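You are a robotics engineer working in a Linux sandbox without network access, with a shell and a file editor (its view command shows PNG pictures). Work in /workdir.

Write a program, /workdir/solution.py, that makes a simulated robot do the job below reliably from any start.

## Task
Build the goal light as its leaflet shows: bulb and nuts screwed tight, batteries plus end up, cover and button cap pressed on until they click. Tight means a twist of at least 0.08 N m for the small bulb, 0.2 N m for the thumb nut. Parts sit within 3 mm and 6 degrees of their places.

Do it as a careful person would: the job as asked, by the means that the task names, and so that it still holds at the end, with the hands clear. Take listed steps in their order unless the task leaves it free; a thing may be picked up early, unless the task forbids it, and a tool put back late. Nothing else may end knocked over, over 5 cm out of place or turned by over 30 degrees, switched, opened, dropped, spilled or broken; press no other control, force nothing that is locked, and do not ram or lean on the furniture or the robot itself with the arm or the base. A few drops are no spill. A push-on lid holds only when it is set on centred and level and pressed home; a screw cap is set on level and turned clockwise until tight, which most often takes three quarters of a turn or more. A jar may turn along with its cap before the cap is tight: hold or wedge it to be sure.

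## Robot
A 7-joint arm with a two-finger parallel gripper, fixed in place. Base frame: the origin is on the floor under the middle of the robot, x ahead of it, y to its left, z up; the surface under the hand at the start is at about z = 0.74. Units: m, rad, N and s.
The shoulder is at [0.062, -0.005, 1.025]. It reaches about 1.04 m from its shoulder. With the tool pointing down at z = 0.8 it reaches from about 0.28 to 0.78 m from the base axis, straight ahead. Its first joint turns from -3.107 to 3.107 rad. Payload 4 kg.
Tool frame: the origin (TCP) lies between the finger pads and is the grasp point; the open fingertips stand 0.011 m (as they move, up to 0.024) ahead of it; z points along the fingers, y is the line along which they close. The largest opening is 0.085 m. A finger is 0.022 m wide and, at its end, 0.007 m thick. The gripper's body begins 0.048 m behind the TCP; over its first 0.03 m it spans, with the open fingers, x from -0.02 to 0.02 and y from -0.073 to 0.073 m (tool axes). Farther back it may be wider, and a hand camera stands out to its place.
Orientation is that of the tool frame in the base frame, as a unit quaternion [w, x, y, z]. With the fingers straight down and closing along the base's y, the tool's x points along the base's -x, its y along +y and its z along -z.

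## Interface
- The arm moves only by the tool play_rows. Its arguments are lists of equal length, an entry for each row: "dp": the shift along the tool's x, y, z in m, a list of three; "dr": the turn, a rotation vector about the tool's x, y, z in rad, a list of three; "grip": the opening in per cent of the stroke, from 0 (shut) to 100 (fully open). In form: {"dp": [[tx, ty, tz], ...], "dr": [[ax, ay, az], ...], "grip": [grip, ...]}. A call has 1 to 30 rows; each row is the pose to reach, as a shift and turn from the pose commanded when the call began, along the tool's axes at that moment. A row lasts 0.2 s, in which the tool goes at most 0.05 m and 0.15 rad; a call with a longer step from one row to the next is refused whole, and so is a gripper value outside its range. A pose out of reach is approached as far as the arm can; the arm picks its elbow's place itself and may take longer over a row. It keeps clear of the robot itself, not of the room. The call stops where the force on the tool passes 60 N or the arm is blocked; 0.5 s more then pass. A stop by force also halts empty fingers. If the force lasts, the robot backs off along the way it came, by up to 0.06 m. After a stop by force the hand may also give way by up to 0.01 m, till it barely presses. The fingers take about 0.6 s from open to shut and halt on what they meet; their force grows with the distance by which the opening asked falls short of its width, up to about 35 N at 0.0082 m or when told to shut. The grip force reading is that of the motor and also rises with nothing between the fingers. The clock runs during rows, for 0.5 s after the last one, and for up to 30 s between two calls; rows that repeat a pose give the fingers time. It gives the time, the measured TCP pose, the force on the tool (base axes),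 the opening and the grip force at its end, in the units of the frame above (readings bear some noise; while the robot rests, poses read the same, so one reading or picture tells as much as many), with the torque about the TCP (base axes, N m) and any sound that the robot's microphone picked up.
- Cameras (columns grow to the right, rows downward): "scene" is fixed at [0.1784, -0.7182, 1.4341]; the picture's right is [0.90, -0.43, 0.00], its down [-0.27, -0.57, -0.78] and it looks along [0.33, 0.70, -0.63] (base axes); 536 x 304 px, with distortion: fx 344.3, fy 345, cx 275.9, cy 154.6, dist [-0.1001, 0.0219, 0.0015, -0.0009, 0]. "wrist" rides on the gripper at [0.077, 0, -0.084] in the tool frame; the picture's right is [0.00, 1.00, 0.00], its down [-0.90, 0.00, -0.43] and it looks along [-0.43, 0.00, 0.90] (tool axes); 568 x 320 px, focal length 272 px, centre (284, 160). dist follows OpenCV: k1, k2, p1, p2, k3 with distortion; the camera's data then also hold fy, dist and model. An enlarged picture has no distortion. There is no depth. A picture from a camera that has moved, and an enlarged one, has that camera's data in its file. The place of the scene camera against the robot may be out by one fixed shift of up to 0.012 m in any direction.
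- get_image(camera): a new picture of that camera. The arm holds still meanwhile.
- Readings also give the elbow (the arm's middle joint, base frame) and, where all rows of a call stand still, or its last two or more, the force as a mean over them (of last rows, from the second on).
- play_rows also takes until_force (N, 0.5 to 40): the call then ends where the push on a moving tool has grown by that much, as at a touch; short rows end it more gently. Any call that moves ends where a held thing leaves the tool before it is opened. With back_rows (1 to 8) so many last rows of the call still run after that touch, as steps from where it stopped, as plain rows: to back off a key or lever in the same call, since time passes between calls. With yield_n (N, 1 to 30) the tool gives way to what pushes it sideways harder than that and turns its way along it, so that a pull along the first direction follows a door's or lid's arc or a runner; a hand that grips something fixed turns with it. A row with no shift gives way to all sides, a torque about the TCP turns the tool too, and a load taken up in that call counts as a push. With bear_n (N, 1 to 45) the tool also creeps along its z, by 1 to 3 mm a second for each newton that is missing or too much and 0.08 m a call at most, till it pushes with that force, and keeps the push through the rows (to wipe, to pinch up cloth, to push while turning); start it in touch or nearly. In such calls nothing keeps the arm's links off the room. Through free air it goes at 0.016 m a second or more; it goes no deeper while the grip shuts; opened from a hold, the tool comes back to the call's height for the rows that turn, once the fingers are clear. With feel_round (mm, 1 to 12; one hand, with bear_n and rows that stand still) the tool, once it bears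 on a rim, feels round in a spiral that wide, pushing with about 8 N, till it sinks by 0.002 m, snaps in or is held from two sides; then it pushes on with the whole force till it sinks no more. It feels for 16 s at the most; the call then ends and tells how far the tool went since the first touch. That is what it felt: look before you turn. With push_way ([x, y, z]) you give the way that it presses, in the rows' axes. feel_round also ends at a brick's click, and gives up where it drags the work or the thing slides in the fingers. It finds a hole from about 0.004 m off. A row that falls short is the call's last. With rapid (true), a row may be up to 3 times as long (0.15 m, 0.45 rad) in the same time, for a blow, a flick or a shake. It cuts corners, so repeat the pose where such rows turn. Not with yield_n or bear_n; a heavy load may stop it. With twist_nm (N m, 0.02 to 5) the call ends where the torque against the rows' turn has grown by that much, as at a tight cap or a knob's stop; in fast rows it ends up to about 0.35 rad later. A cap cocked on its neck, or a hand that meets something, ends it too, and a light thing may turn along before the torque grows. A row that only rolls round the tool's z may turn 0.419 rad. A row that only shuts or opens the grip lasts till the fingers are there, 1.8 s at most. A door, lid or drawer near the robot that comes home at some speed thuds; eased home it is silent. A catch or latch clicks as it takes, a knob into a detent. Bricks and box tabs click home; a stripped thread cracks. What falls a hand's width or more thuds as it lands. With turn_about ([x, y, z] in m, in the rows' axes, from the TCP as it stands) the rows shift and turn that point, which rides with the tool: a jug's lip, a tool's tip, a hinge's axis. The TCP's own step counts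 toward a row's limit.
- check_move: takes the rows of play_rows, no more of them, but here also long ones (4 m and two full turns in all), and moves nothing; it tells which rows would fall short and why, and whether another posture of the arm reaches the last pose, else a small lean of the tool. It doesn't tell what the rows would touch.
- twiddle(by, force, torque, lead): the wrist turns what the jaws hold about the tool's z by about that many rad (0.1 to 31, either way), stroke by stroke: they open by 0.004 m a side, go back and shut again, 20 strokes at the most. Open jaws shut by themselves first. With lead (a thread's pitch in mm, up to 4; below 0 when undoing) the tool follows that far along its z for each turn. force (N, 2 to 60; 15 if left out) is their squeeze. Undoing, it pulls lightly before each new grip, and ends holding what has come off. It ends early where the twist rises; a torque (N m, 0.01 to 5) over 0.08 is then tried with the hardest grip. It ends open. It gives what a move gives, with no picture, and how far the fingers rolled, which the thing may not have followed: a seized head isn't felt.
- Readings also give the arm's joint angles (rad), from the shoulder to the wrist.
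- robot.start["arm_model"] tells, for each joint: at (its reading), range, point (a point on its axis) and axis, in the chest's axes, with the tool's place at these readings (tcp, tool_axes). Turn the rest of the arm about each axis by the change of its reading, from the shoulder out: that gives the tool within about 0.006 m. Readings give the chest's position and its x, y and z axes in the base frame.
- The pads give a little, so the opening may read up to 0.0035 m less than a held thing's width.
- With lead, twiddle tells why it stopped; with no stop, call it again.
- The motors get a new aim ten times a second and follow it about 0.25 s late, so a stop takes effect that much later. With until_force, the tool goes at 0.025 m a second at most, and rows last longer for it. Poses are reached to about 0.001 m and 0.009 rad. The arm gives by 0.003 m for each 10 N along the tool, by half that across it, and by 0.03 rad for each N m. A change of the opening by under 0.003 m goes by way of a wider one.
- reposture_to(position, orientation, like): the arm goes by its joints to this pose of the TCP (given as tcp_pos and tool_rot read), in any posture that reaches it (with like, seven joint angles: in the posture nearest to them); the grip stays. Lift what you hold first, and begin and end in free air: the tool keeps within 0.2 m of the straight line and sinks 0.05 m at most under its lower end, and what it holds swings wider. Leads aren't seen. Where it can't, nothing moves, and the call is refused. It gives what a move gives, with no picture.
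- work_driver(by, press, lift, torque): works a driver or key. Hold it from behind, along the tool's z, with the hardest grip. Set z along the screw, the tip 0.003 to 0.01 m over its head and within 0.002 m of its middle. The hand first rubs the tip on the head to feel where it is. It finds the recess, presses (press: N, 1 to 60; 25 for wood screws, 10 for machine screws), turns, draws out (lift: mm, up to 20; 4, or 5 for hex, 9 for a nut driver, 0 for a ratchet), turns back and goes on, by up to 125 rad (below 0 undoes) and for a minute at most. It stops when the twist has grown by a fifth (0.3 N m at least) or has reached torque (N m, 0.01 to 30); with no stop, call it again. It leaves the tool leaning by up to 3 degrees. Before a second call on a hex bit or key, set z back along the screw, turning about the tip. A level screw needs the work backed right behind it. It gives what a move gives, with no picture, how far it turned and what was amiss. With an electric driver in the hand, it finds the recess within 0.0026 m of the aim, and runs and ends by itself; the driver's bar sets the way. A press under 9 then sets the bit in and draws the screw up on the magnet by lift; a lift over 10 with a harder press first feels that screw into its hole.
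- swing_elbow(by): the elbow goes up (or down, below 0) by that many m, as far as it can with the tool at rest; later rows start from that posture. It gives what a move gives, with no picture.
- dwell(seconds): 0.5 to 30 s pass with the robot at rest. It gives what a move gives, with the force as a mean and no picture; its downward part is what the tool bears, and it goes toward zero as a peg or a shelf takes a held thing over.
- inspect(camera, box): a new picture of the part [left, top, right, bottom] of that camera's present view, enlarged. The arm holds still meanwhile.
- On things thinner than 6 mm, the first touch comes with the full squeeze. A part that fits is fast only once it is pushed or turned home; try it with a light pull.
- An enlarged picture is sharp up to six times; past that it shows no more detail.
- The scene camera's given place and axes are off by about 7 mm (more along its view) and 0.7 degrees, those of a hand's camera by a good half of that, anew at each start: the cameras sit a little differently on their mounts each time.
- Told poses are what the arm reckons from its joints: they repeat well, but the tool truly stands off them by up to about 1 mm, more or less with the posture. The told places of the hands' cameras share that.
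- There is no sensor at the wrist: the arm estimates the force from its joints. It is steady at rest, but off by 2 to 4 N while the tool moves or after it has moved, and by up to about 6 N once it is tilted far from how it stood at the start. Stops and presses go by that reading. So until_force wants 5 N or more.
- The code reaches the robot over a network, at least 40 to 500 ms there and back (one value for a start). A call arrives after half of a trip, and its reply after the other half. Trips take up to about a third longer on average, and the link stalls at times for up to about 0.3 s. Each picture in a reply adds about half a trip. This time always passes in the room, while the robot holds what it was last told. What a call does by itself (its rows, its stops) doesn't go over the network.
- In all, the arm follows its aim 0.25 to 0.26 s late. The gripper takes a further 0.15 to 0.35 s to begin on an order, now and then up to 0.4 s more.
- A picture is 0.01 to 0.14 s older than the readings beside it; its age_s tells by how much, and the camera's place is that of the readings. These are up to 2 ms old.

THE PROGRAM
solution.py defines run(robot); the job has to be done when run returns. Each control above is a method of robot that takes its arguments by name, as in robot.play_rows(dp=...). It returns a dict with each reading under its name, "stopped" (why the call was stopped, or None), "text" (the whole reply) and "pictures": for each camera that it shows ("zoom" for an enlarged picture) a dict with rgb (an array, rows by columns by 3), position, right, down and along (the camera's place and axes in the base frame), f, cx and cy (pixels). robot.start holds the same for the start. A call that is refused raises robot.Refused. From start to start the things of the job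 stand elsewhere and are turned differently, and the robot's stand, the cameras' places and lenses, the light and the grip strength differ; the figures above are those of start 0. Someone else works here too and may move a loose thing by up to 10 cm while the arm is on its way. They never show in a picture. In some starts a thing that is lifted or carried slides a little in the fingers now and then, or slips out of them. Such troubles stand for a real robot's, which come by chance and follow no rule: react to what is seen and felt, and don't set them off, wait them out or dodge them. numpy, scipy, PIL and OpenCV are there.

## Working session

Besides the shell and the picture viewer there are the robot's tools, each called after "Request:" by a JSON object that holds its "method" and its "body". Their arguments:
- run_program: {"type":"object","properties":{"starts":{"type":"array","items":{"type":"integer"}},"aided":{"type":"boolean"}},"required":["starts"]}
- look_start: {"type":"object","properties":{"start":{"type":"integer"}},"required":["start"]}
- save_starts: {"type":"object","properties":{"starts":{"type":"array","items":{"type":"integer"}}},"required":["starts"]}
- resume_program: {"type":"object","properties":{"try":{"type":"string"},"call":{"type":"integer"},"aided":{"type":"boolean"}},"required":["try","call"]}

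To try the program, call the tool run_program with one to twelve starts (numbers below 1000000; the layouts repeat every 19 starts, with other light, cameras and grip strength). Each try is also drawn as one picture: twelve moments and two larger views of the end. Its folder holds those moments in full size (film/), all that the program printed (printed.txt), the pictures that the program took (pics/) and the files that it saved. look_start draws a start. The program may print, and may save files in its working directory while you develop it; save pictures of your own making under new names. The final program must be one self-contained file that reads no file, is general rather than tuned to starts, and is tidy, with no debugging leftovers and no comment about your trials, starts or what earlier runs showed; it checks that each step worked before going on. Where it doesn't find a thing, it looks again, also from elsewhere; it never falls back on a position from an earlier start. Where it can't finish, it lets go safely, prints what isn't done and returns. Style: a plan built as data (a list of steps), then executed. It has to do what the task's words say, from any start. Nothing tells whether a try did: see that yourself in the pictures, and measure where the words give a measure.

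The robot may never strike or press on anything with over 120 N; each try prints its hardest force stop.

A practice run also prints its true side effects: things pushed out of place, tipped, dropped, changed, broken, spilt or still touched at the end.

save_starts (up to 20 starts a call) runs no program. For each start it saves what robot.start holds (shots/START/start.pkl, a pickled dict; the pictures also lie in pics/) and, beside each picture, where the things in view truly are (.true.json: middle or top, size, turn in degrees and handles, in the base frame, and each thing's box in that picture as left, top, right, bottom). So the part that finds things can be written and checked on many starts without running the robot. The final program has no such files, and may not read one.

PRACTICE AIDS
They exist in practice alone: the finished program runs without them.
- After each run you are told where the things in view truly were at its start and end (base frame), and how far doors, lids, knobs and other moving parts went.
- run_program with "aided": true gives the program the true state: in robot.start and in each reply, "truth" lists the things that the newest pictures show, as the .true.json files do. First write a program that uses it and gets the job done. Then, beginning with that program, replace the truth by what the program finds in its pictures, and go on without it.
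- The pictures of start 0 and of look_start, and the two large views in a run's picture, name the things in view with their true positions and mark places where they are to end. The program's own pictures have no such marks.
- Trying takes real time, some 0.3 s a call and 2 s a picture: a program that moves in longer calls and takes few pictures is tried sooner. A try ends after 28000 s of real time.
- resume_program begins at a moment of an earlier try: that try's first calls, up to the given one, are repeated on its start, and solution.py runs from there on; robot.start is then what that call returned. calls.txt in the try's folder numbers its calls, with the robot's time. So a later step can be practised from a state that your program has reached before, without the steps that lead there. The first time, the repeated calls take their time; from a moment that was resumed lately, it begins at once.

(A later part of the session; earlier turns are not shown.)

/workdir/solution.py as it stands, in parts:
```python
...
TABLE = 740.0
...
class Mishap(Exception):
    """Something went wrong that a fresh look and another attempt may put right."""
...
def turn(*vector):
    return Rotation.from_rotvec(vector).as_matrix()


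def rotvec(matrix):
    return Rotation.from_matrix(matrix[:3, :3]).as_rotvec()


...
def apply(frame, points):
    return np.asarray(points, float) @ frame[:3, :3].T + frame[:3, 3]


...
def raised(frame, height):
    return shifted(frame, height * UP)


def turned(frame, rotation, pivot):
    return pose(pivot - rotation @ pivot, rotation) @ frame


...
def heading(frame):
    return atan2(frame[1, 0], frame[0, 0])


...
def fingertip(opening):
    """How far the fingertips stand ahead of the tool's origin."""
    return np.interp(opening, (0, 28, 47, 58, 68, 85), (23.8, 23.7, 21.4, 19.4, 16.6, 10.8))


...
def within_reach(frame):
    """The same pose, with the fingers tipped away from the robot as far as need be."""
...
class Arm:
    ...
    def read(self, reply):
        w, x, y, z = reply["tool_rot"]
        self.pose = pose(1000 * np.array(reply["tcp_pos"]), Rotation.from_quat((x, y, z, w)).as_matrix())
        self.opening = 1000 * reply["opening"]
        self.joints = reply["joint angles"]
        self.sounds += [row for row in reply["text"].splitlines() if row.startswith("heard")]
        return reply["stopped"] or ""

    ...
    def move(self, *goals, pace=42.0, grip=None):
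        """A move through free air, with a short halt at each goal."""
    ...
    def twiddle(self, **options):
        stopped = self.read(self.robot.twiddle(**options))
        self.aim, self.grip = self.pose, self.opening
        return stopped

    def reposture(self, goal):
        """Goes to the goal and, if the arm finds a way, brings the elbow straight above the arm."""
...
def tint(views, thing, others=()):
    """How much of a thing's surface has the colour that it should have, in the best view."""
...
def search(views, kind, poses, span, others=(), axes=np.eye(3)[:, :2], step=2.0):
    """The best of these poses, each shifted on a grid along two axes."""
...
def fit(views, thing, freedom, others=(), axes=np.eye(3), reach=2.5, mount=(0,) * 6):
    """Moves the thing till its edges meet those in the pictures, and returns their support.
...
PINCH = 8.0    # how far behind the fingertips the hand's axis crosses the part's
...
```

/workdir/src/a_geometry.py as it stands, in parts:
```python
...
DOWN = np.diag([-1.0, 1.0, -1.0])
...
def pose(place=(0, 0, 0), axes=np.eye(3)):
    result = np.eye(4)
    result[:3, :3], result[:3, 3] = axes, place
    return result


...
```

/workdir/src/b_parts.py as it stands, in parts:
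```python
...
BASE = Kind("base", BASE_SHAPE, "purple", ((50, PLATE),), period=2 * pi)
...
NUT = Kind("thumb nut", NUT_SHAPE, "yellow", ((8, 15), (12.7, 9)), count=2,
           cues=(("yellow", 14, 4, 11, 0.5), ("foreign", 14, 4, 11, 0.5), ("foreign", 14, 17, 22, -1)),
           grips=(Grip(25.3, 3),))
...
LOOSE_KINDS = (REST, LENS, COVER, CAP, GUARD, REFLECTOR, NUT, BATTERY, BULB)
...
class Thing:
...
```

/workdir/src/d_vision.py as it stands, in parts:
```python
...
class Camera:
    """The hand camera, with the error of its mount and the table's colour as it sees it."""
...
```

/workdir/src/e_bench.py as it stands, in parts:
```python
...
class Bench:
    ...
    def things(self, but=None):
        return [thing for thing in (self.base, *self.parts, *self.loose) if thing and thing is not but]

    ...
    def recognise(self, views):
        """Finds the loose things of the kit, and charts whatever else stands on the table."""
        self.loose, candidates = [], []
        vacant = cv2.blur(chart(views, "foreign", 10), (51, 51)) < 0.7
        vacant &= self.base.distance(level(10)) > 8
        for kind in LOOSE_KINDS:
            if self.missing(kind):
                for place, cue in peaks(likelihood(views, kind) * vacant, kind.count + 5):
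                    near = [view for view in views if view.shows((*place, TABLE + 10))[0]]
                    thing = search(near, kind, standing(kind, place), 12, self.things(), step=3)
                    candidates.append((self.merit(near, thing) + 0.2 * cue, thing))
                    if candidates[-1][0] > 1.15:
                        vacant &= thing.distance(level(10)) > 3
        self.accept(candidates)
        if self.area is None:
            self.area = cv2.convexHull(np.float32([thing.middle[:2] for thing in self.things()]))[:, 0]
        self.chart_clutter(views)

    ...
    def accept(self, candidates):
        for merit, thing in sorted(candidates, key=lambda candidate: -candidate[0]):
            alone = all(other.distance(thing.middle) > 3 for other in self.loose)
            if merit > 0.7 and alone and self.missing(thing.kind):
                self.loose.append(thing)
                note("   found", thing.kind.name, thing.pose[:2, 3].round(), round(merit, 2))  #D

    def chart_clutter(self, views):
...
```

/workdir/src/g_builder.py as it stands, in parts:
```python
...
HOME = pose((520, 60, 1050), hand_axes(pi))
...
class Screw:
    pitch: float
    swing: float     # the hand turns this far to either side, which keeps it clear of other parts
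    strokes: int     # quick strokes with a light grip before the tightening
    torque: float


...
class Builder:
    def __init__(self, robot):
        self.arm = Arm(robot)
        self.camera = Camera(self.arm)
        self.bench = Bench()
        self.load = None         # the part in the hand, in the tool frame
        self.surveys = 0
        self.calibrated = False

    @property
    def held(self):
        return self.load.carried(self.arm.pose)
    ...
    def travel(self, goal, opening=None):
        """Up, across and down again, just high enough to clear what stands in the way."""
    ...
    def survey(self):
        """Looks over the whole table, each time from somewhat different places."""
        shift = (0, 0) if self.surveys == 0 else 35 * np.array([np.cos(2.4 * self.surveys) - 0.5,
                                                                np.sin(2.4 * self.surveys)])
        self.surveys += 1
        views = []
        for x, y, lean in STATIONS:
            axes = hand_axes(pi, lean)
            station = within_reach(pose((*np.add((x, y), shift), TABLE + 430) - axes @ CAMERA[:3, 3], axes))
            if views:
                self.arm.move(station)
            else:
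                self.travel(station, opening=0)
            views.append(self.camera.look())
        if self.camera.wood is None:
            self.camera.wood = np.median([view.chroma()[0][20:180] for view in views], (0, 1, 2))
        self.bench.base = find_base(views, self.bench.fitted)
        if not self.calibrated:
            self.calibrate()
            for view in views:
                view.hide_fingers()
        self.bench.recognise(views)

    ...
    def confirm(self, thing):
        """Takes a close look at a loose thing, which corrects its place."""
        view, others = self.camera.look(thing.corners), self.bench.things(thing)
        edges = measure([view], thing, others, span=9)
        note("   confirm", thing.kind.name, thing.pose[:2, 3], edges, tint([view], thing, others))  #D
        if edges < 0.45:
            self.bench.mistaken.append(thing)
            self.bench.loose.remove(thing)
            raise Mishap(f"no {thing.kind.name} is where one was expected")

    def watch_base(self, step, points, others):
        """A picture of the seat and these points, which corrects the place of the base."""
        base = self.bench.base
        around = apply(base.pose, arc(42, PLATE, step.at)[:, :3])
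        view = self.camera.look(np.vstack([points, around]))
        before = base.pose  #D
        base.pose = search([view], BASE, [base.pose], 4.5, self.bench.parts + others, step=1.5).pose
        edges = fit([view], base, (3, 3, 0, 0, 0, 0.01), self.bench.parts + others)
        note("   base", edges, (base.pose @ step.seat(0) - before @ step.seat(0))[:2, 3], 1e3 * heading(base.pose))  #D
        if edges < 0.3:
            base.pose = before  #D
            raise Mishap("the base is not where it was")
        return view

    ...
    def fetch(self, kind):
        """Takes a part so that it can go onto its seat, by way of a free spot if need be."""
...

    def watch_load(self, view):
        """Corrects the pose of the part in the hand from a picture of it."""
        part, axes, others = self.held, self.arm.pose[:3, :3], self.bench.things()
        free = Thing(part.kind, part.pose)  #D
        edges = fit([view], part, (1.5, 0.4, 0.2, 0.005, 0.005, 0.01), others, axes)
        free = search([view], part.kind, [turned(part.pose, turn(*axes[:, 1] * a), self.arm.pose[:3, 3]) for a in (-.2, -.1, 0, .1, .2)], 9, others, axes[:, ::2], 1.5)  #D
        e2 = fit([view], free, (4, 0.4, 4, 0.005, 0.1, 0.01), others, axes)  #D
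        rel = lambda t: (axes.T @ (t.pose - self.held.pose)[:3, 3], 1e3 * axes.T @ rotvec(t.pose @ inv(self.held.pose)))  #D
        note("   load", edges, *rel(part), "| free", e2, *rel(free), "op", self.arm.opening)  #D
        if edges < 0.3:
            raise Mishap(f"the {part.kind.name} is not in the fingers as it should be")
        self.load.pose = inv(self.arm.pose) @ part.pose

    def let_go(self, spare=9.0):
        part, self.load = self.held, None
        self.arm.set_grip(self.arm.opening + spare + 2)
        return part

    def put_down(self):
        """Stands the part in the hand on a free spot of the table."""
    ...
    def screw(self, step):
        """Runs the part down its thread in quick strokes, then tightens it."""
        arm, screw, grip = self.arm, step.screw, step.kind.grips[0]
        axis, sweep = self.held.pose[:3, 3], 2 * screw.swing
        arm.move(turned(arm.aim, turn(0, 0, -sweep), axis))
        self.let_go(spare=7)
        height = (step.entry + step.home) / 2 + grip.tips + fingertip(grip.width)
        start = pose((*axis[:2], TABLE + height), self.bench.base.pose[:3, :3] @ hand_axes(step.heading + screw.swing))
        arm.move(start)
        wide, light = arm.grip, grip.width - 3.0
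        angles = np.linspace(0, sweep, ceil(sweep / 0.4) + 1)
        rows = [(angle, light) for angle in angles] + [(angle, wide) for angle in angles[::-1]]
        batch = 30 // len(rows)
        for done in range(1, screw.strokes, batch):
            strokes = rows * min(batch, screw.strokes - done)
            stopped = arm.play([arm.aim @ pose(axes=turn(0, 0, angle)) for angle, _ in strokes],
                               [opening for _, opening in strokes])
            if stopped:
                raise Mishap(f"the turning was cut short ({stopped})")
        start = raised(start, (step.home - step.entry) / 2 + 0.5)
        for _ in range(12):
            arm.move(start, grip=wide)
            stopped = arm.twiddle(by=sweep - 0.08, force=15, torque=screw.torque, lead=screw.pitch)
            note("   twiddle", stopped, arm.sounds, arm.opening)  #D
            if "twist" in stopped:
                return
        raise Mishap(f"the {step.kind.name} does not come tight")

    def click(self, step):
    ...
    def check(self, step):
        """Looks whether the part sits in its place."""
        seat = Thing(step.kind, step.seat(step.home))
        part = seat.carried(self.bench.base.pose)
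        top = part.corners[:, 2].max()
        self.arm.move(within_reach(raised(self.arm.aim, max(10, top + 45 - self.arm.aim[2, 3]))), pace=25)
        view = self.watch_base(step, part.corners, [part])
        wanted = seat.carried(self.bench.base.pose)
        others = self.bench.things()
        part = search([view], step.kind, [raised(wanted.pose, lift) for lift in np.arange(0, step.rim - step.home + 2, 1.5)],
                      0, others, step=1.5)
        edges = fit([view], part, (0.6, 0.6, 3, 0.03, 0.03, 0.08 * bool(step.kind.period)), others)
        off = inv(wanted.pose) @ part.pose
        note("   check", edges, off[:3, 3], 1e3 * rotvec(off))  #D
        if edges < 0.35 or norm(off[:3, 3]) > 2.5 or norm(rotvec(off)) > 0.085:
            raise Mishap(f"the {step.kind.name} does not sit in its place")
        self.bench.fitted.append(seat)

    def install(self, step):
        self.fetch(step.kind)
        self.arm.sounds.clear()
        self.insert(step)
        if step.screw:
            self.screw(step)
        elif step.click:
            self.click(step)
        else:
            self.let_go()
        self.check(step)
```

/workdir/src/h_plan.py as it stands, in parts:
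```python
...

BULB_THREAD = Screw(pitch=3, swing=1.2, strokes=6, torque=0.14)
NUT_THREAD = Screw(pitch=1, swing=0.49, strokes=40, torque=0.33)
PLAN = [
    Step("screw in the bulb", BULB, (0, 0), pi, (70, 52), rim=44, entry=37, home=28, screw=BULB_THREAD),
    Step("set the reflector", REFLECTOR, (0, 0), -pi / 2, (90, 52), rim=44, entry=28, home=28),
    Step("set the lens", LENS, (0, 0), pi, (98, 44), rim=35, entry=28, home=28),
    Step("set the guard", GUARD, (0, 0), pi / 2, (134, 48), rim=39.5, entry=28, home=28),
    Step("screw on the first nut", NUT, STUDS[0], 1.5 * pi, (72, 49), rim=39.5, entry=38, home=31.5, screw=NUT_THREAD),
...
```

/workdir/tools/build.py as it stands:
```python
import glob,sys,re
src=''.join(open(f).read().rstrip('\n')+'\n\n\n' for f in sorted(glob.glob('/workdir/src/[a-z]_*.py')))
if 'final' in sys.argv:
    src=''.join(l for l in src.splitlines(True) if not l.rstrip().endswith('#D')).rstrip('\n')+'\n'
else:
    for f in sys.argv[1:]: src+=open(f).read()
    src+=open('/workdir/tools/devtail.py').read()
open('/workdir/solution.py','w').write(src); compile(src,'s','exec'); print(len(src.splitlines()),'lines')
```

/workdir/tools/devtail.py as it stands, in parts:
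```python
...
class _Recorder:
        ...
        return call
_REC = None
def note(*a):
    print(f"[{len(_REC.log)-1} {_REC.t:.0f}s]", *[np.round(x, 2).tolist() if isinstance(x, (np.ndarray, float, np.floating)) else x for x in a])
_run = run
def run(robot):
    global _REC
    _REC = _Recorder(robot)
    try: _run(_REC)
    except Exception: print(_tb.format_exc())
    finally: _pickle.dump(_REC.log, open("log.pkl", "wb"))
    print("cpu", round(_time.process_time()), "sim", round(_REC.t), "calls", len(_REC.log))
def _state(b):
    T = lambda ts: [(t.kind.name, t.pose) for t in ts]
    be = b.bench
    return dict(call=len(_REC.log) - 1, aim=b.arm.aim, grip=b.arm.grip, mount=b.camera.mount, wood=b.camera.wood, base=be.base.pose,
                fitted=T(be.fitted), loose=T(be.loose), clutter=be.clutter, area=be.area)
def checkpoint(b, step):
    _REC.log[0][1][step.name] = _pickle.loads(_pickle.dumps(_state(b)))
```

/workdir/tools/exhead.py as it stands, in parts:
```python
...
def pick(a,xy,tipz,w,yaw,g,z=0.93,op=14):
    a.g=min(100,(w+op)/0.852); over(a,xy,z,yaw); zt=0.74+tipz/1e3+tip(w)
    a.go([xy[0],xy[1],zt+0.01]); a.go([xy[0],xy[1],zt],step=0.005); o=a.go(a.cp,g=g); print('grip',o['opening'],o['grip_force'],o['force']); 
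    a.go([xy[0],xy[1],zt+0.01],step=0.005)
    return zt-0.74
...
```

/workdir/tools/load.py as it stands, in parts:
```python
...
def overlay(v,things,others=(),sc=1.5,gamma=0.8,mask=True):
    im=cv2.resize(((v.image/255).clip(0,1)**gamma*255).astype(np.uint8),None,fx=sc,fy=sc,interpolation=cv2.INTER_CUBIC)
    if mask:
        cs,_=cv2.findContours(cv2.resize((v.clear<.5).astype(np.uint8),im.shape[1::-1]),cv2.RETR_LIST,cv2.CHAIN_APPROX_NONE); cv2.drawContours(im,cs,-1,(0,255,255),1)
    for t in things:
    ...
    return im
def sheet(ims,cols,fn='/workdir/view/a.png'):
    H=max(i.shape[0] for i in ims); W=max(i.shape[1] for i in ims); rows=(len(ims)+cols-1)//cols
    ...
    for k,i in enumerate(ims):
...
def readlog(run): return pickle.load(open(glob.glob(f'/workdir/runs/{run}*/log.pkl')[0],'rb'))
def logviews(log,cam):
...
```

View /workdir/view/a.png

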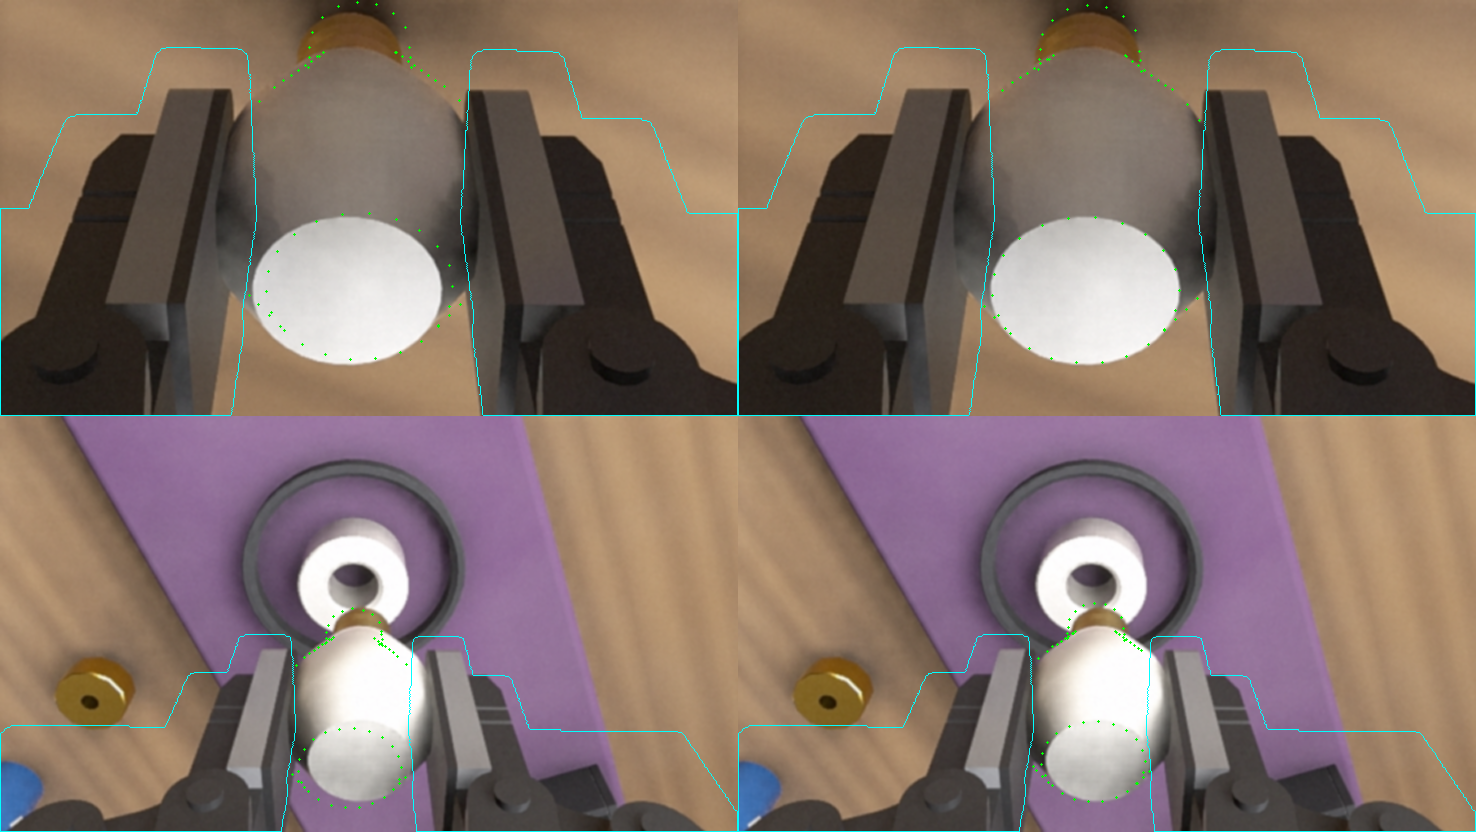

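```bash
cd /workdir; sed -n '/second nut/,$p' runs/018_start25/printed.txt | cut -c1-200 | head -24; cat > /tmp/t2.py <<'E'
from load import *
log=readlog('018_start25')
cam=Camera(None); st=log[0][1]['screw on the second nut']; cam.mount=st['mount']; cam.wood=st['wood']
K={k.name:k for k in (*LOOSE_KINDS,BASE)}
V=logviews(log,cam); ks=[k for k in V if k>st['call']]; print(ks)
base=Thing(BASE,st['base']); parts=[Thing(K[n],base.pose@p) for n,p in st['fitted']]
ims=[]
for k in ks[3:7]:
    load=Thing(NUT,V[k].tool@pose((0,0,26.7),DOWN))
    ims.append(overlay(V[k],[base,load],parts,sc=1.3))
sheet(ims,2)
E
tools/py /tmp/t2.py
```

```text
[199 499s] == screw on the second nut
[199 499s]   take thumb nut lean 0.3 roll 0.23 open 43.3 room 14.08
[202 506s]    confirm thumb nut [758.16, -373.03] 0.78 0.9300000071525574
[205 510s]    confirm thumb nut [757.85, -373.05] 0.76 0.8600000143051147
[208 515s]    closed 25.5 [0.3, 0.09, 0.8]
[209 515s]    load 0.6 [0.46, 1.14, 0.05] [-0.01, 1.64, -0.01] | free 0.61 [0.46, 1.24, 0.48] [-1.03, 30.48, -0.92] op 25.5
[213 525s]   put down [576.95, -336.04, 740.1] 0.01
[213 525s]   take thumb nut lean 0 roll -0.07 open 43.3 room 23.99
[216 529s]    confirm thumb nut [576.54, -336.45] 0.73 0.8799999952316284
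[219 532s]    confirm thumb nut [576.38, -336.37] 0.77 0.8700000047683716
[222 538s]    closed 25.9 [-0.18, -0.13, -0.01]
[223 538s]    load 0.66 [-0.17, 1.59, 0.03] [2.12, 2.05, -0.02] | free 0.68 [0.4, 1.67, -0.43] [3.95, 24.7, -0.11] op 25.9
[226 544s]    base 0.71 [0.6, 0.35] 4.83
[226 544s]    load 0.63 [0.54, -0.63, 0.01] [-0.18, 0.62, 0.02] | free 0.69 [1.14, -0.73, -0.4] [0.08, 24.02, 0.01] op 25.9
[230 549s]    base 0.68 [-0.28, 0.14] 7.43
[230 549s]    load 0.51 [-0.21, 0.58, 0.0] [0.42, 0.13, -0.02] | free 0.62 [-0.96, 0.65, 0.42] [0.5, -44.4, 0.01] op 25.9
[234 555s]    down False 38.18 [-0.02, 0.25] []
[252 694s]    twiddle  [] 38.9
[254 704s]    twiddle  [] 39.2
[256 720s]    twiddle  [] 40.0
[258 730s]    twiddle  [] 38.9
[260 747s]    twiddle  [] 38.9
[262 764s]    twiddle  [] 40.0
[264 775s]    twiddle  [] 40.0
[202, 203, 205, 209, 216, 217, 219, 223, 226, 230]
```

View /workdir/view/a.png

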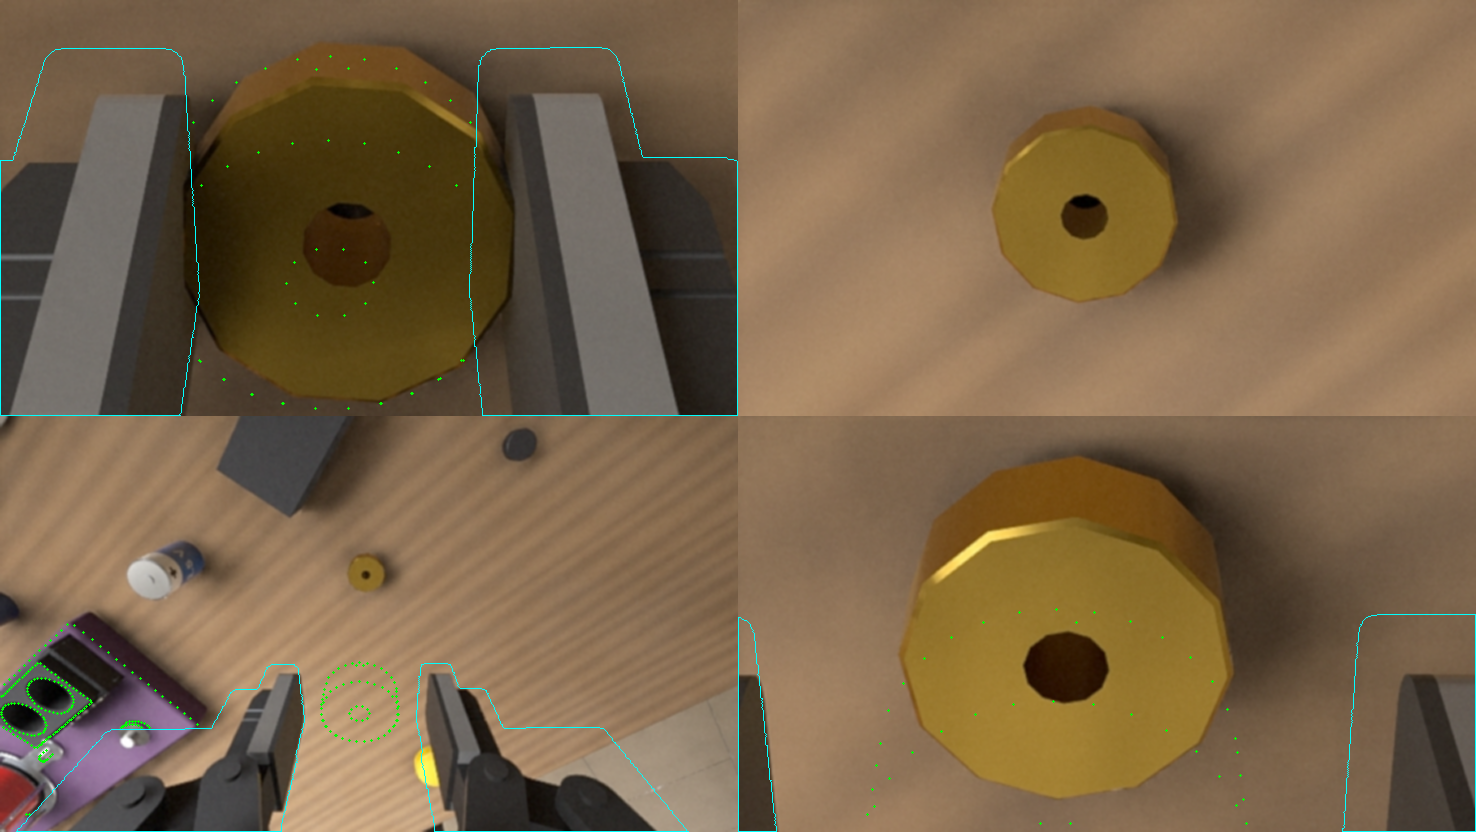

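```bash
cd /workdir; cat > /tmp/ed.py <<'E'
import re
p='/workdir/src/g_builder.py'; s=open(p).read()
a=s.index('    def watch_load(self, view):'); b=s.index('    def let_go(')
s=s[:a]+'''    def watch_load(self, view):
        """Corrects the pose of the part in the hand, which has play and may have slid."""
        held, axes, others = self.held, self.arm.pose[:3, :3], self.bench.things()
        part = search([view], held.kind, [held.pose], 3, others, axes[:, :2], step=1)
        edges = fit([view], part, (1.5, 1.5, 0.2, 0.01, 0.005, 0.01), others, axes, reach=1.2)
        pinch = apply(self.arm.pose, (0, 0, fingertip(self.arm.opening) - PINCH))
        poses = [raised(turned(held.pose, turn(*axes[:, 1] * angle), pinch), -drop)
                 for angle in np.arange(-0.3, 0.31, 0.1) for drop in range(-3, 16, 3)]
        slid = search([view], held.kind, poses, 6, others, axes[:, :2], step=1.5)
        slid_edges = fit([view], slid, (3, 1.5, 3, 0.01, 0.1, 0.01), others, axes, reach=1.5)
        rel = lambda t: np.r_[axes.T @ (t.pose - held.pose)[:3, 3], 100 * (axes.T @ rotvec(t.pose @ inv(held.pose)))[1]].round(1)  #D
        note("   load", edges, rel(part), "|", slid_edges, rel(slid), self.arm.opening, things=[part, slid])  #D
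        if slid_edges > edges + 0.15:
            part, edges = slid, slid_edges
        if edges < 0.3:
            raise Mishap(f"the {part.kind.name} is not in the fingers as it should be")
        self.load.pose = inv(self.arm.pose) @ part.pose

'''+s[b:]
s=s.replace('''        for _ in range(12):
            arm.move(start, grip=wide)
            stopped = arm.twiddle(by=sweep - 0.08, force=15, torque=screw.torque, lead=screw.pitch)
            note("   twiddle", stopped, arm.sounds, arm.opening)  #D
            if "twist" in stopped:
                return
        raise Mishap(f"the {step.kind.name} does not come tight")
''','''
        def tighten(torque):
            arm.move(start, grip=wide)
            stopped = arm.twiddle(by=sweep - 0.08, force=15, torque=torque, lead=screw.pitch)
            note("   twiddle", torque, stopped[:20], arm.sounds)  #D
            return "twist" in stopped

        if not any(tighten(screw.tight) for _ in range(12)):
            raise Mishap(f"the {step.kind.name} does not come tight")
        tighten(screw.firm)
''')
s=s.replace("    torque: float\n","    tight: float     # N m that it has to withstand\n    firm: float      # N m for the last stroke, as far as the fingers can give that\n")
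s=s.replace('''edges, tint([view], thing, others))  #D''','''edges, things=[thing])  #D''')
s=s.replace('''1e3 * heading(base.pose))  #D''','''1e3 * heading(base.pose), things=[base])  #D''')
s=s.replace('''1e3 * rotvec(off))  #D''','''1e3 * rotvec(off), things=[part])  #D''')
s=s.replace('''    def install(self, step):
        self.fetch(step.kind)
''','''    def empty_hand(self):
        """Stands whatever is still between the fingers on the table."""
        self.arm.move(within_reach(raised(self.arm.aim, np.clip(TABLE + 150 - self.arm.aim[2, 3], 1, 60))), pace=15)
        if self.load and self.arm.opening < self.arm.grip + 1.5:
            self.load = None
        if self.load:
            self.put_down()

    def install(self, step):
        if self.unsure:
            self.empty_hand()
            self.survey()
        self.unsure = True
        self.fetch(step.kind)
''')
s=s.rstrip('\n')+'\n        self.unsure = False\n'
s=s.replace("        self.calibrated = False\n\n","        self.calibrated = False\n        self.unsure = True       # whether the table has to be looked over before going on\n\n",1)
open(p,'w').write(s)
p='/workdir/src/h_plan.py'; s=open(p).read()
s=s.replace("torque=0.14","tight=0.11, firm=0.14").replace("torque=0.33","tight=0.23, firm=0.33")
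s=s[:s.index('def run(robot):')]+'''def run(robot):
    builder, todo, mishaps = Builder(robot), list(PLAN), 0
    builder.arm.reposture(HOME)
    while todo and mishaps < 4:
        try:
            note("==", todo[0].name)  #D
            checkpoint(builder, todo[0])  #D
            builder.install(todo[0])
            todo.pop(0)
        except (Mishap, robot.Refused) as mishap:
            note("!!!!")  #D
            print(f"Could not {todo[0].name}: {mishap}.")
            mishaps += 1
    builder.empty_hand()
    builder.travel(HOME)
    for step in todo:
        print(f"Not done: {step.name}.")
'''
open(p,'w').write(s)
p='/workdir/src/e_bench.py'; s=open(p).read()
s=s.replace('''                note("   found", thing.kind.name, thing.pose[:2, 3].round(), round(merit, 2))  #D\n''','''                thing.merit = merit  #D\n''')
s=s.replace('''        self.accept(candidates)\n''','''        self.accept(candidates)\n        note("   found", *[f"{t.kind.name[-5:]}:{t.merit:.2f}" for t in self.loose], things=self.things())  #D\n''')
open(p,'w').write(s)
p='/workdir/tools/devtail.py'; s=open(p).read()
s=s.replace('''def note(*a):
    print(''','''def note(*a, things=()):
    if things: _REC.log[0][1].setdefault("trace", []).append((len(_REC.log) - 1, a[0].strip(), [(t.kind.name, t.pose.copy()) for t in things]))
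    if a[0].strip() in _QUIET: return _LINES.append(" ".join(map(str, [f"[{len(_REC.log)-1} {_REC.t:.0f}s]", *[np.round(x, 2).tolist() if isinstance(x, (np.ndarray, float, np.floating)) else x for x in a]])))
    _LINES.append(" ".join(map(str, [f"[{len(_REC.log)-1} {_REC.t:.0f}s]", *[np.round(x, 2).tolist() if isinstance(x, (np.ndarray, float, np.floating)) else x for x in a]])))
    if a[0].strip() in ("!!!!",): print(''')
s=s.replace('_REC = None\n','_REC = None\n_LINES = []\n_QUIET = ()\n_print = print\ndef print(*a):\n    _print(*a)\n    if not str(a[0]).startswith("["): _LINES.append(" ".join(map(str, a)))\n')
s=s.replace('''    finally: _pickle.dump(_REC.log, open("log.pkl", "wb"))''','''    finally: _pickle.dump(_REC.log, open("log.pkl", "wb")); open("notes.txt", "w").write("\\n".join(_LINES) + "\\n")''')
s=s.replace("def checkpoint(b, step):\n","def checkpoint(b, step):\n    if b.unsure: return\n")
s=s.replace("    _REC = _Recorder(robot)\n","    _REC = _Recorder(robot)\n")
open(p,'w').write(s)
p='/workdir/tools/load.py'; s=open(p).read()
s=s.replace("def note(*a):","def note(*a,things=()):")
s+='''
KINDS={k.name:k for k in (*LOOSE_KINDS,BASE)}
def logcam(log):
    cam=Camera(None); cam.mount,cam.wood=log[0][1]['camera']; return cam
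def traced(log,k): return [(what,[Thing(KINDS[n],p) for n,p in ts]) for i,what,ts in log[0][1].get('trace',[]) if i==k]
def show(run,ks,cols=3,sc=0.9,pick=lambda ts:ts[:1],fn='/workdir/view/a.png'):
    log=readlog(run); V=logviews(log,logcam(log)); ims=[]
    for k in ks:
        k=max(j for j in V if j<=k); im=overlay(V[k],[t for w,ts in traced(log,k) for t in pick(ts)],sc=sc,mask=False)
        cv2.putText(im,str(k),(4,16),0,0.55,(255,255,0),2); ims.append(im)
    sheet(ims,cols,fn)
'''
open(p,'w').write(s)
p='/workdir/src/g_builder.py'; s=open(p).read()
s=s.replace('''        if not self.calibrated:
            self.camera.mount = np.eye(4)''','''        _REC.log[0][1]["camera"] = self.camera.mount, self.camera.wood  #D
        if not self.calibrated:
            self.camera.mount = np.eye(4)''')
open(p,'w').write(s)
E
python3 /tmp/ed.py && python3 tools/build.py && tail -45 solution.py | head -30
```

```text
1363 lines
    o = dict(o)
    if o.get("pictures"):
        o["pictures"] = {k: {**v, "rgb": cv2.imencode(".png", np.ascontiguousarray(v["rgb"]))[1].tobytes()} for k, v in o["pictures"].items()}
    return o
class _Recorder:
    def __init__(s, robot):
        s._r, s.Refused, s.start = robot, robot.Refused, robot.start
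        s.log, s.t = [("start", {}, _pack(robot.start))], robot.start.get("t", 0)
    def __getattr__(s, name):
        f = getattr(s._r, name)
        def call(**kw):
            try: o = f(**kw)
            except s.Refused as e:
                s.log.append((name, kw, str(e))); raise
            s.log.append((name, kw, _pack(o))); s.t = o.get("t", s.t)
            return o
        return call
_REC = None
_LINES = []
_QUIET = ()
_print = print
def print(*a):
    _print(*a)
    if not str(a[0]).startswith("["): _LINES.append(" ".join(map(str, a)))
def note(*a, things=()):
    if things: _REC.log[0][1].setdefault("trace", []).append((len(_REC.log) - 1, a[0].strip(), [(t.kind.name, t.pose.copy()) for t in things]))
    if a[0].strip() in _QUIET: return _LINES.append(" ".join(map(str, [f"[{len(_REC.log)-1} {_REC.t:.0f}s]", *[np.round(x, 2).tolist() if isinstance(x, (np.ndarray, float, np.floating)) else x for x in a]])))
    _LINES.append(" ".join(map(str, [f"[{len(_REC.log)-1} {_REC.t:.0f}s]", *[np.round(x, 2).tolist() if isinstance(x, (np.ndarray, float, np.floating)) else x for x in a]])))
    if a[0].strip() in ("!!!!",): print(f"[{len(_REC.log)-1} {_REC.t:.0f}s]", *[np.round(x, 2).tolist() if isinstance(x, (np.ndarray, float, np.floating)) else x for x in a])
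_run = run
```

Request:
{"method": "run_program", "body": {"starts": [0,1,2,3]}}

```text
start 0: the program ran to its end; ended at 891 s after 322 calls; force stops 0; side effects: none; picture: runs/019_start0/film.png
truly, at the start (base frame, m): lamp reflector middle [0.457, 0.15, 0.768], turned 130.0 degrees; red lens middle [0.65, 0.234, 0.786], turned 146.0 degrees; wire guard middle [0.408, 0.259, 0.798], turned -2.0 degrees; blue battery middle [0.394, -0.018, 0.765], turned -57.0 degrees; blue battery middle [0.419, -0.07, 0.765], turned 151.0 degrees; small bulb middle [0.696, 0.01, 0.764], turned -66.0 degrees; thumb nut middle [0.546, -0.294, 0.747], turned 96.0 degrees; thumb nut middle [0.458, 0.014, 0.747], turned -93.0 degrees; battery cover middle [0.634, -0.392, 0.758], turned 118.0 degrees; yellow button cap middle [0.418, -0.319, 0.749], turned 132.0 degrees; bulb rest middle [0.535, 0.185, 0.749], turned -90.0 degrees; goal light base middle [0.57, -0.013, 0.769], turned -90.0 degrees
truly, at the end (base frame, m): red lens middle [0.571, 0.035, 0.814], turned 130.0 degrees; wire guard middle [0.571, 0.035, 0.826], turned -91.0 degrees; thumb nut middle [0.57, -0.035, 0.779], turned 44.0 degrees; thumb nut middle [0.573, 0.105, 0.779], turned 136.0 degrees; battery cover middle [0.599, -0.107, 0.807], turned -91.0 degrees; yellow button cap middle [0.537, -0.106, 0.781], turned 177.0 degrees; goal light base middle [0.571, -0.012, 0.769], turned -91.0 degrees; bulb rest middle [0.535, 0.185, 0.749], turned -90.0 degrees; goal light leaflet middle [0.875, -0.046, 0.873], turned -85.0 degrees
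truly, parts that move: neck spring turns from 0 (shut) to 10 (open) degrees: 0 at the start, 0 to 0 on the way, 0 at the end
cpu 32 sim 891 calls 323

start 1: the program ran to its end; ended at 186 s after 90 calls; force stops 0; side effects: none; picture: runs/019_start1/film.png
truly, at the start (base frame, m): lamp reflector middle [0.626, 0.309, 0.768], turned -49.0 degrees; red lens middle [0.384, 0.409, 0.786], turned 41.0 degrees; wire guard middle [0.611, 0.523, 0.798], turned -11.0 degrees; blue battery middle [0.475, 0.057, 0.765], turned 100.0 degrees; blue battery middle [0.412, 0.029, 0.765], turned -38.0 degrees; small bulb middle [0.718, 0.317, 0.764], turned 178.0 degrees; thumb nut middle [0.48, -0.08, 0.747], turned 173.0 degrees; thumb nut middle [0.672, 0.111, 0.747], turned 137.0 degrees; battery cover middle [0.604, -0.297, 0.758], turned 125.0 degrees; yellow button cap middle [0.633, -0.156, 0.749], turned 48.0 degrees; goal light base middle [0.57, 0.087, 0.769], turned -90.0 degrees; bulb rest middle [0.535, 0.285, 0.749], turned -90.0 degrees
truly, at the end (base frame, m): lamp reflector middle [0.626, 0.309, 0.768], turned -49.0 degrees; red lens middle [0.384, 0.409, 0.786], turned 41.0 degrees; wire guard middle [0.611, 0.523, 0.798], turned -11.0 degrees; blue battery middle [0.475, 0.057, 0.765], turned 100.0 degrees; blue battery middle [0.412, 0.029, 0.765], turned -38.0 degrees; small bulb middle [0.747, 0.328, 0.752], turned 143.0 degrees; thumb nut middle [0.48, -0.08, 0.747], turned 173.0 degrees; thumb nut middle [0.672, 0.111, 0.747], turned 137.0 degrees; battery cover middle [0.604, -0.297, 0.758], turned 125.0 degrees; yellow button cap middle [0.633, -0.156, 0.749], turned 48.0 degrees; goal light base middle [0.57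, 0.087, 0.769], turned -90.0 degrees; bulb rest middle [0.535, 0.285, 0.749], turned -90.0 degrees; goal light leaflet middle [0.862, 0.087, 0.873], turned -89.0 degrees
truly, parts that move: neck spring turns from 0 (shut) to 10 (open) degrees: 0 at the start, 0 to 0 on the way, 0 at the end
[33 67s] !!!!
Could not screw in the bulb: no bulb is where one was expected.
[50 105s] !!!!
Could not screw in the bulb: no bulb is where one was expected.
[77 155s] !!!!
Could not screw in the bulb: no bulb is to be seen.
[88 181s] !!!!
Could not screw in the bulb: a move was cut short (fell short).
Not done: screw in the bulb.
Not done: set the reflector.
Not done: set the lens.
Not done: set the guard.
Not done: screw on the first nut.
Not done: screw on the second nut.
Not done: put in the first battery.
Not done: put in the second battery.
Not done: press on the cover.
Not done: press on the button cap.
cpu 32 sim 185 calls 91

start 2: the program ran to its end; ended at 798 s after 354 calls; force stops 0; side effects: none; picture: runs/019_start2/film.png
truly, at the start (base frame, m): lamp reflector middle [0.745, 0.486, 0.768], turned 60.0 degrees; red lens middle [0.4, 0.178, 0.786], turned 142.0 degrees; wire guard middle [0.486, 0.464, 0.798], turned -113.0 degrees; blue battery middle [0.633, -0.161, 0.765], turned 98.0 degrees; blue battery middle [0.753, 0.087, 0.765], turned 121.0 degrees; small bulb middle [0.756, 0.36, 0.764], turned 163.0 degrees; thumb nut middle [0.401, -0.095, 0.747], turned -29.0 degrees; thumb nut middle [0.474, 0.013, 0.747], turned -18.0 degrees; battery cover middle [0.648, -0.24, 0.758], turned 94.0 degrees; yellow button cap middle [0.743, -0.102, 0.749], turned 94.0 degrees; goal light base middle [0.62, 0.087, 0.769], turned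 -90.0 degrees; bulb rest middle [0.585, 0.285, 0.749], turned -90.0 degrees
truly, at the end (base frame, m): red lens middle [0.623, 0.136, 0.814], turned 111.0 degrees; wire guard middle [0.623, 0.136, 0.826], turned -91.0 degrees; thumb nut middle [0.622, 0.066, 0.779], turned -99.0 degrees; thumb nut middle [0.625, 0.206, 0.779], turned 78.0 degrees; battery cover middle [0.651, -0.006, 0.807], turned 89.0 degrees; yellow button cap middle [0.589, -0.005, 0.781], turned -148.0 degrees; goal light base middle [0.622, 0.089, 0.769], turned -91.0 degrees; bulb rest middle [0.585, 0.285, 0.749], turned -90.0 degrees; goal light leaflet middle [0.904, 0.118, 0.873], turned -95.0 degrees
truly, parts that move: neck spring turns from 0 (shut) to 10 (open) degrees: 0 at the start, 0 to 0 on the way, 0 at the end
cpu 34 sim 798 calls 355

start 3: the program ran to its end; ended at 892 s after 370 calls; force stops 0; side effects: none; picture: runs/019_start3/film.png
truly, at the start (base frame, m): lamp reflector middle [0.774, 0.383, 0.768], turned 7.0 degrees; red lens middle [0.39, 0.203, 0.786], turned -73.0 degrees; wire guard middle [0.593, 0.49, 0.798], turned 80.0 degrees; blue battery middle [0.473, -0.176, 0.765], turned -103.0 degrees; blue battery middle [0.478, -0.053, 0.765], turned 92.0 degrees; small bulb middle [0.684, 0.194, 0.764], turned 2.0 degrees; thumb nut middle [0.626, -0.132, 0.747], turned 7.0 degrees; thumb nut middle [0.536, -0.038, 0.747], turned -155.0 degrees; battery cover middle [0.63, -0.297, 0.758], turned -38.0 degrees; yellow button cap middle [0.375, -0.192, 0.749], turned 148.0 degrees; bulb rest middle [0.535, 0.335, 0.749], turned -90.0 degrees; goal light base middle [0.57, 0.137, 0.769], turned -90.0 degrees
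truly, at the end (base frame, m): red lens middle [0.565, 0.184, 0.814], turned -103.0 degrees; wire guard middle [0.566, 0.185, 0.826], turned 90.0 degrees; thumb nut middle [0.565, 0.115, 0.779], turned -62.0 degrees; thumb nut middle [0.565, 0.255, 0.779], turned -130.0 degrees; battery cover middle [0.595, 0.043, 0.807], turned -90.0 degrees; yellow button cap middle [0.533, 0.043, 0.781], turned 178.0 degrees; goal light base middle [0.565, 0.137, 0.769], turned -90.0 degrees; bulb rest middle [0.535, 0.335, 0.749], turned -90.0 degrees; goal light leaflet middle [0.87, 0.104, 0.873], turned -82.0 degrees
truly, parts that move: neck spring turns from 0 (shut) to 10 (open) degrees: 0 at the start, 0 to 0 on the way, 0 at the end
cpu 35 sim 892 calls 371
```

View /workdir/runs/019_start0/film.png

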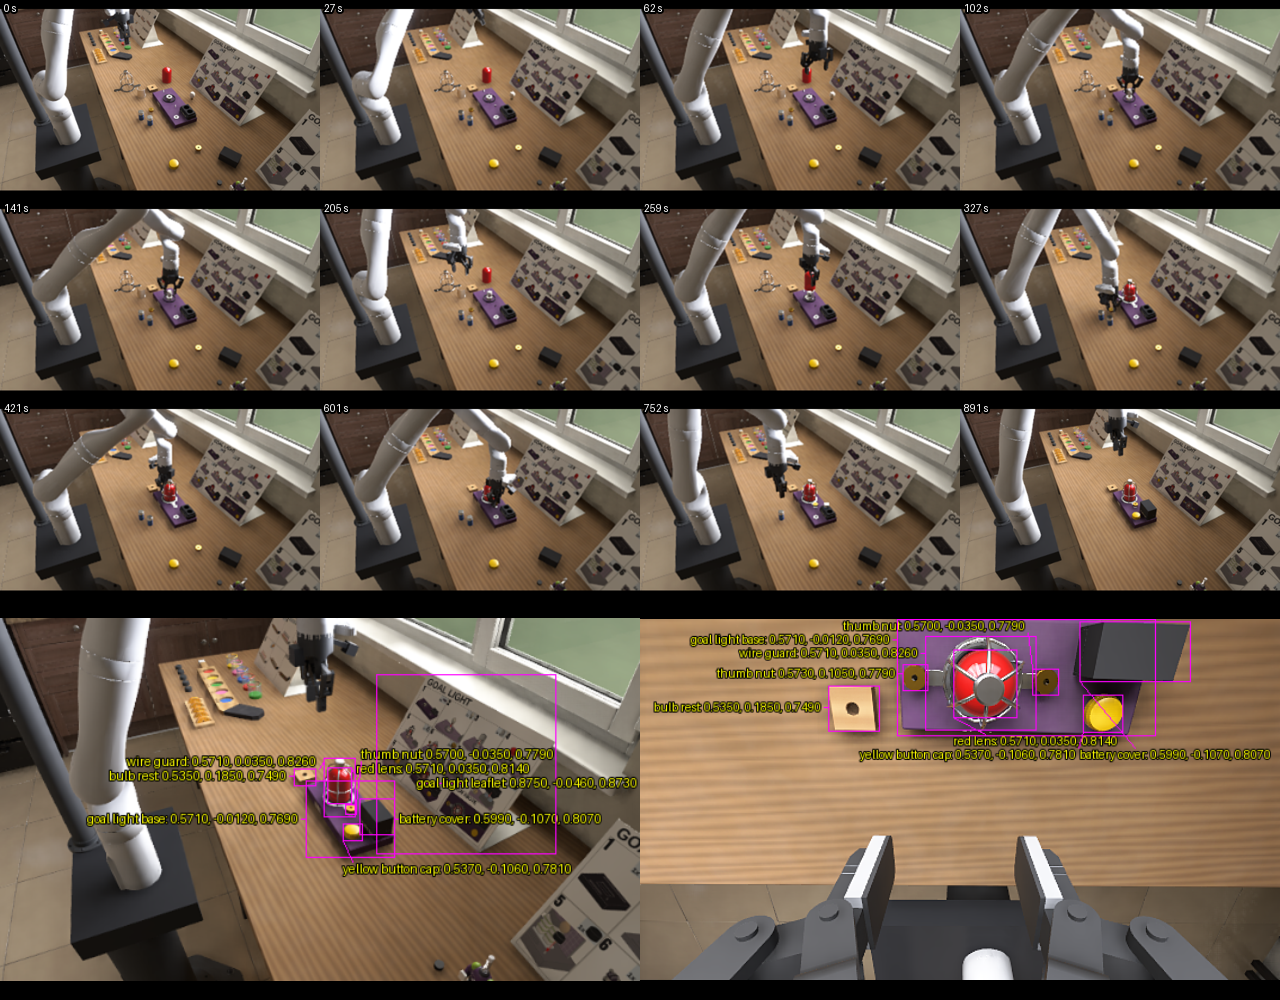

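```bash
cd /workdir; cut -c1-200 runs/019_start1/notes.txt | head -40; tools/py -c "
from load import *
log=readlog('019_start1'); V=logviews(log,logcam(log)); print(list(V))
show('019_start1',[k for k in V if k>26][:9],pick=lambda t:t)"
```

```text
[1 8s] == screw in the bulb
[4 13s]    travel 1077 joint3 -0.05 joint7 -0.29
[27 50s]    calibrated True [571.95, 135.55] [0.32, -1.03, 3.22]
[27 50s]    found lens:1.45  rest:1.43 n cap:1.42 b nut:1.33 b nut:1.32 ector:1.28 bulb:1.26 guard:1.14 ttery:1.13 ttery:1.09 cover:0.90
[27 50s]   take bulb lean 0.1 roll -0.19 open 46 room 16.11
[30 64s]    confirm bulb [720.09, 317.53] 0.73
[33 67s]    confirm bulb [729.39, 309.05] 0.04
[33 67s] !!!!
Could not screw in the bulb: no bulb is where one was expected.
[33 67s] == screw in the bulb
[36 76s]    travel 1077 joint3 0.06 joint7 -0.38
[47 91s]    found lens:1.47 n cap:1.46  rest:1.44 b nut:1.34 cover:1.34 b nut:1.32 ector:1.31 guard:1.15 ttery:1.15 ttery:1.10 bulb:0.83
[47 91s]   take bulb lean 0.3 roll -0.71 open 46 room 16.89
[49 105s]    travel 1077 joint3 0.5 joint7 -0.72
[50 105s]    confirm bulb [758.88, 331.91] 0.33
[50 105s] !!!!
Could not screw in the bulb: no bulb is where one was expected.
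[50 105s] == screw in the bulb
[53 114s]    travel 1077 joint3 0.53 joint7 -0.15
[64 129s]    found n cap:1.46 lens:1.45  rest:1.43 b nut:1.37 cover:1.33 b nut:1.31 ector:1.26 ttery:1.14 ttery:1.11 guard:1.03
[66 140s]    travel 1077 joint3 1.01 joint7 -0.14
[77 155s]    found  rest:1.45 lens:1.45 n cap:1.44 b nut:1.34 b nut:1.30 ector:1.28 guard:1.18 ttery:1.12 ttery:1.09 cover:0.87
[77 155s] !!!!
Could not screw in the bulb: no bulb is to be seen.
[77 155s] == screw in the bulb
[80 168s]    travel 1078 joint3 1.32 joint7 -0.44
[88 181s] !!!!
Could not screw in the bulb: a move was cut short (fell short).
[90 185s]    travel 1061 joint3 1.43 joint7 -0.91
Not done: screw in the bulb.
Not done: set the reflector.
Not done: set the lens.
Not done: set the guard.
Not done: screw on the first nut.
Not done: screw on the second nut.
Not done: put in the first battery.
Not done: put in the second battery.
Not done: press on the cover.
Not done: press on the button cap.
[5, 7, 9, 11, 13, 15, 17, 19, 21, 23, 25, 27, 30, 31, 33, 37, 39, 41, 43, 45, 47, 50, 54, 56, 58, 60, 62, 64, 67, 69, 71, 73, 75, 77, 81, 83, 85, 87]
```

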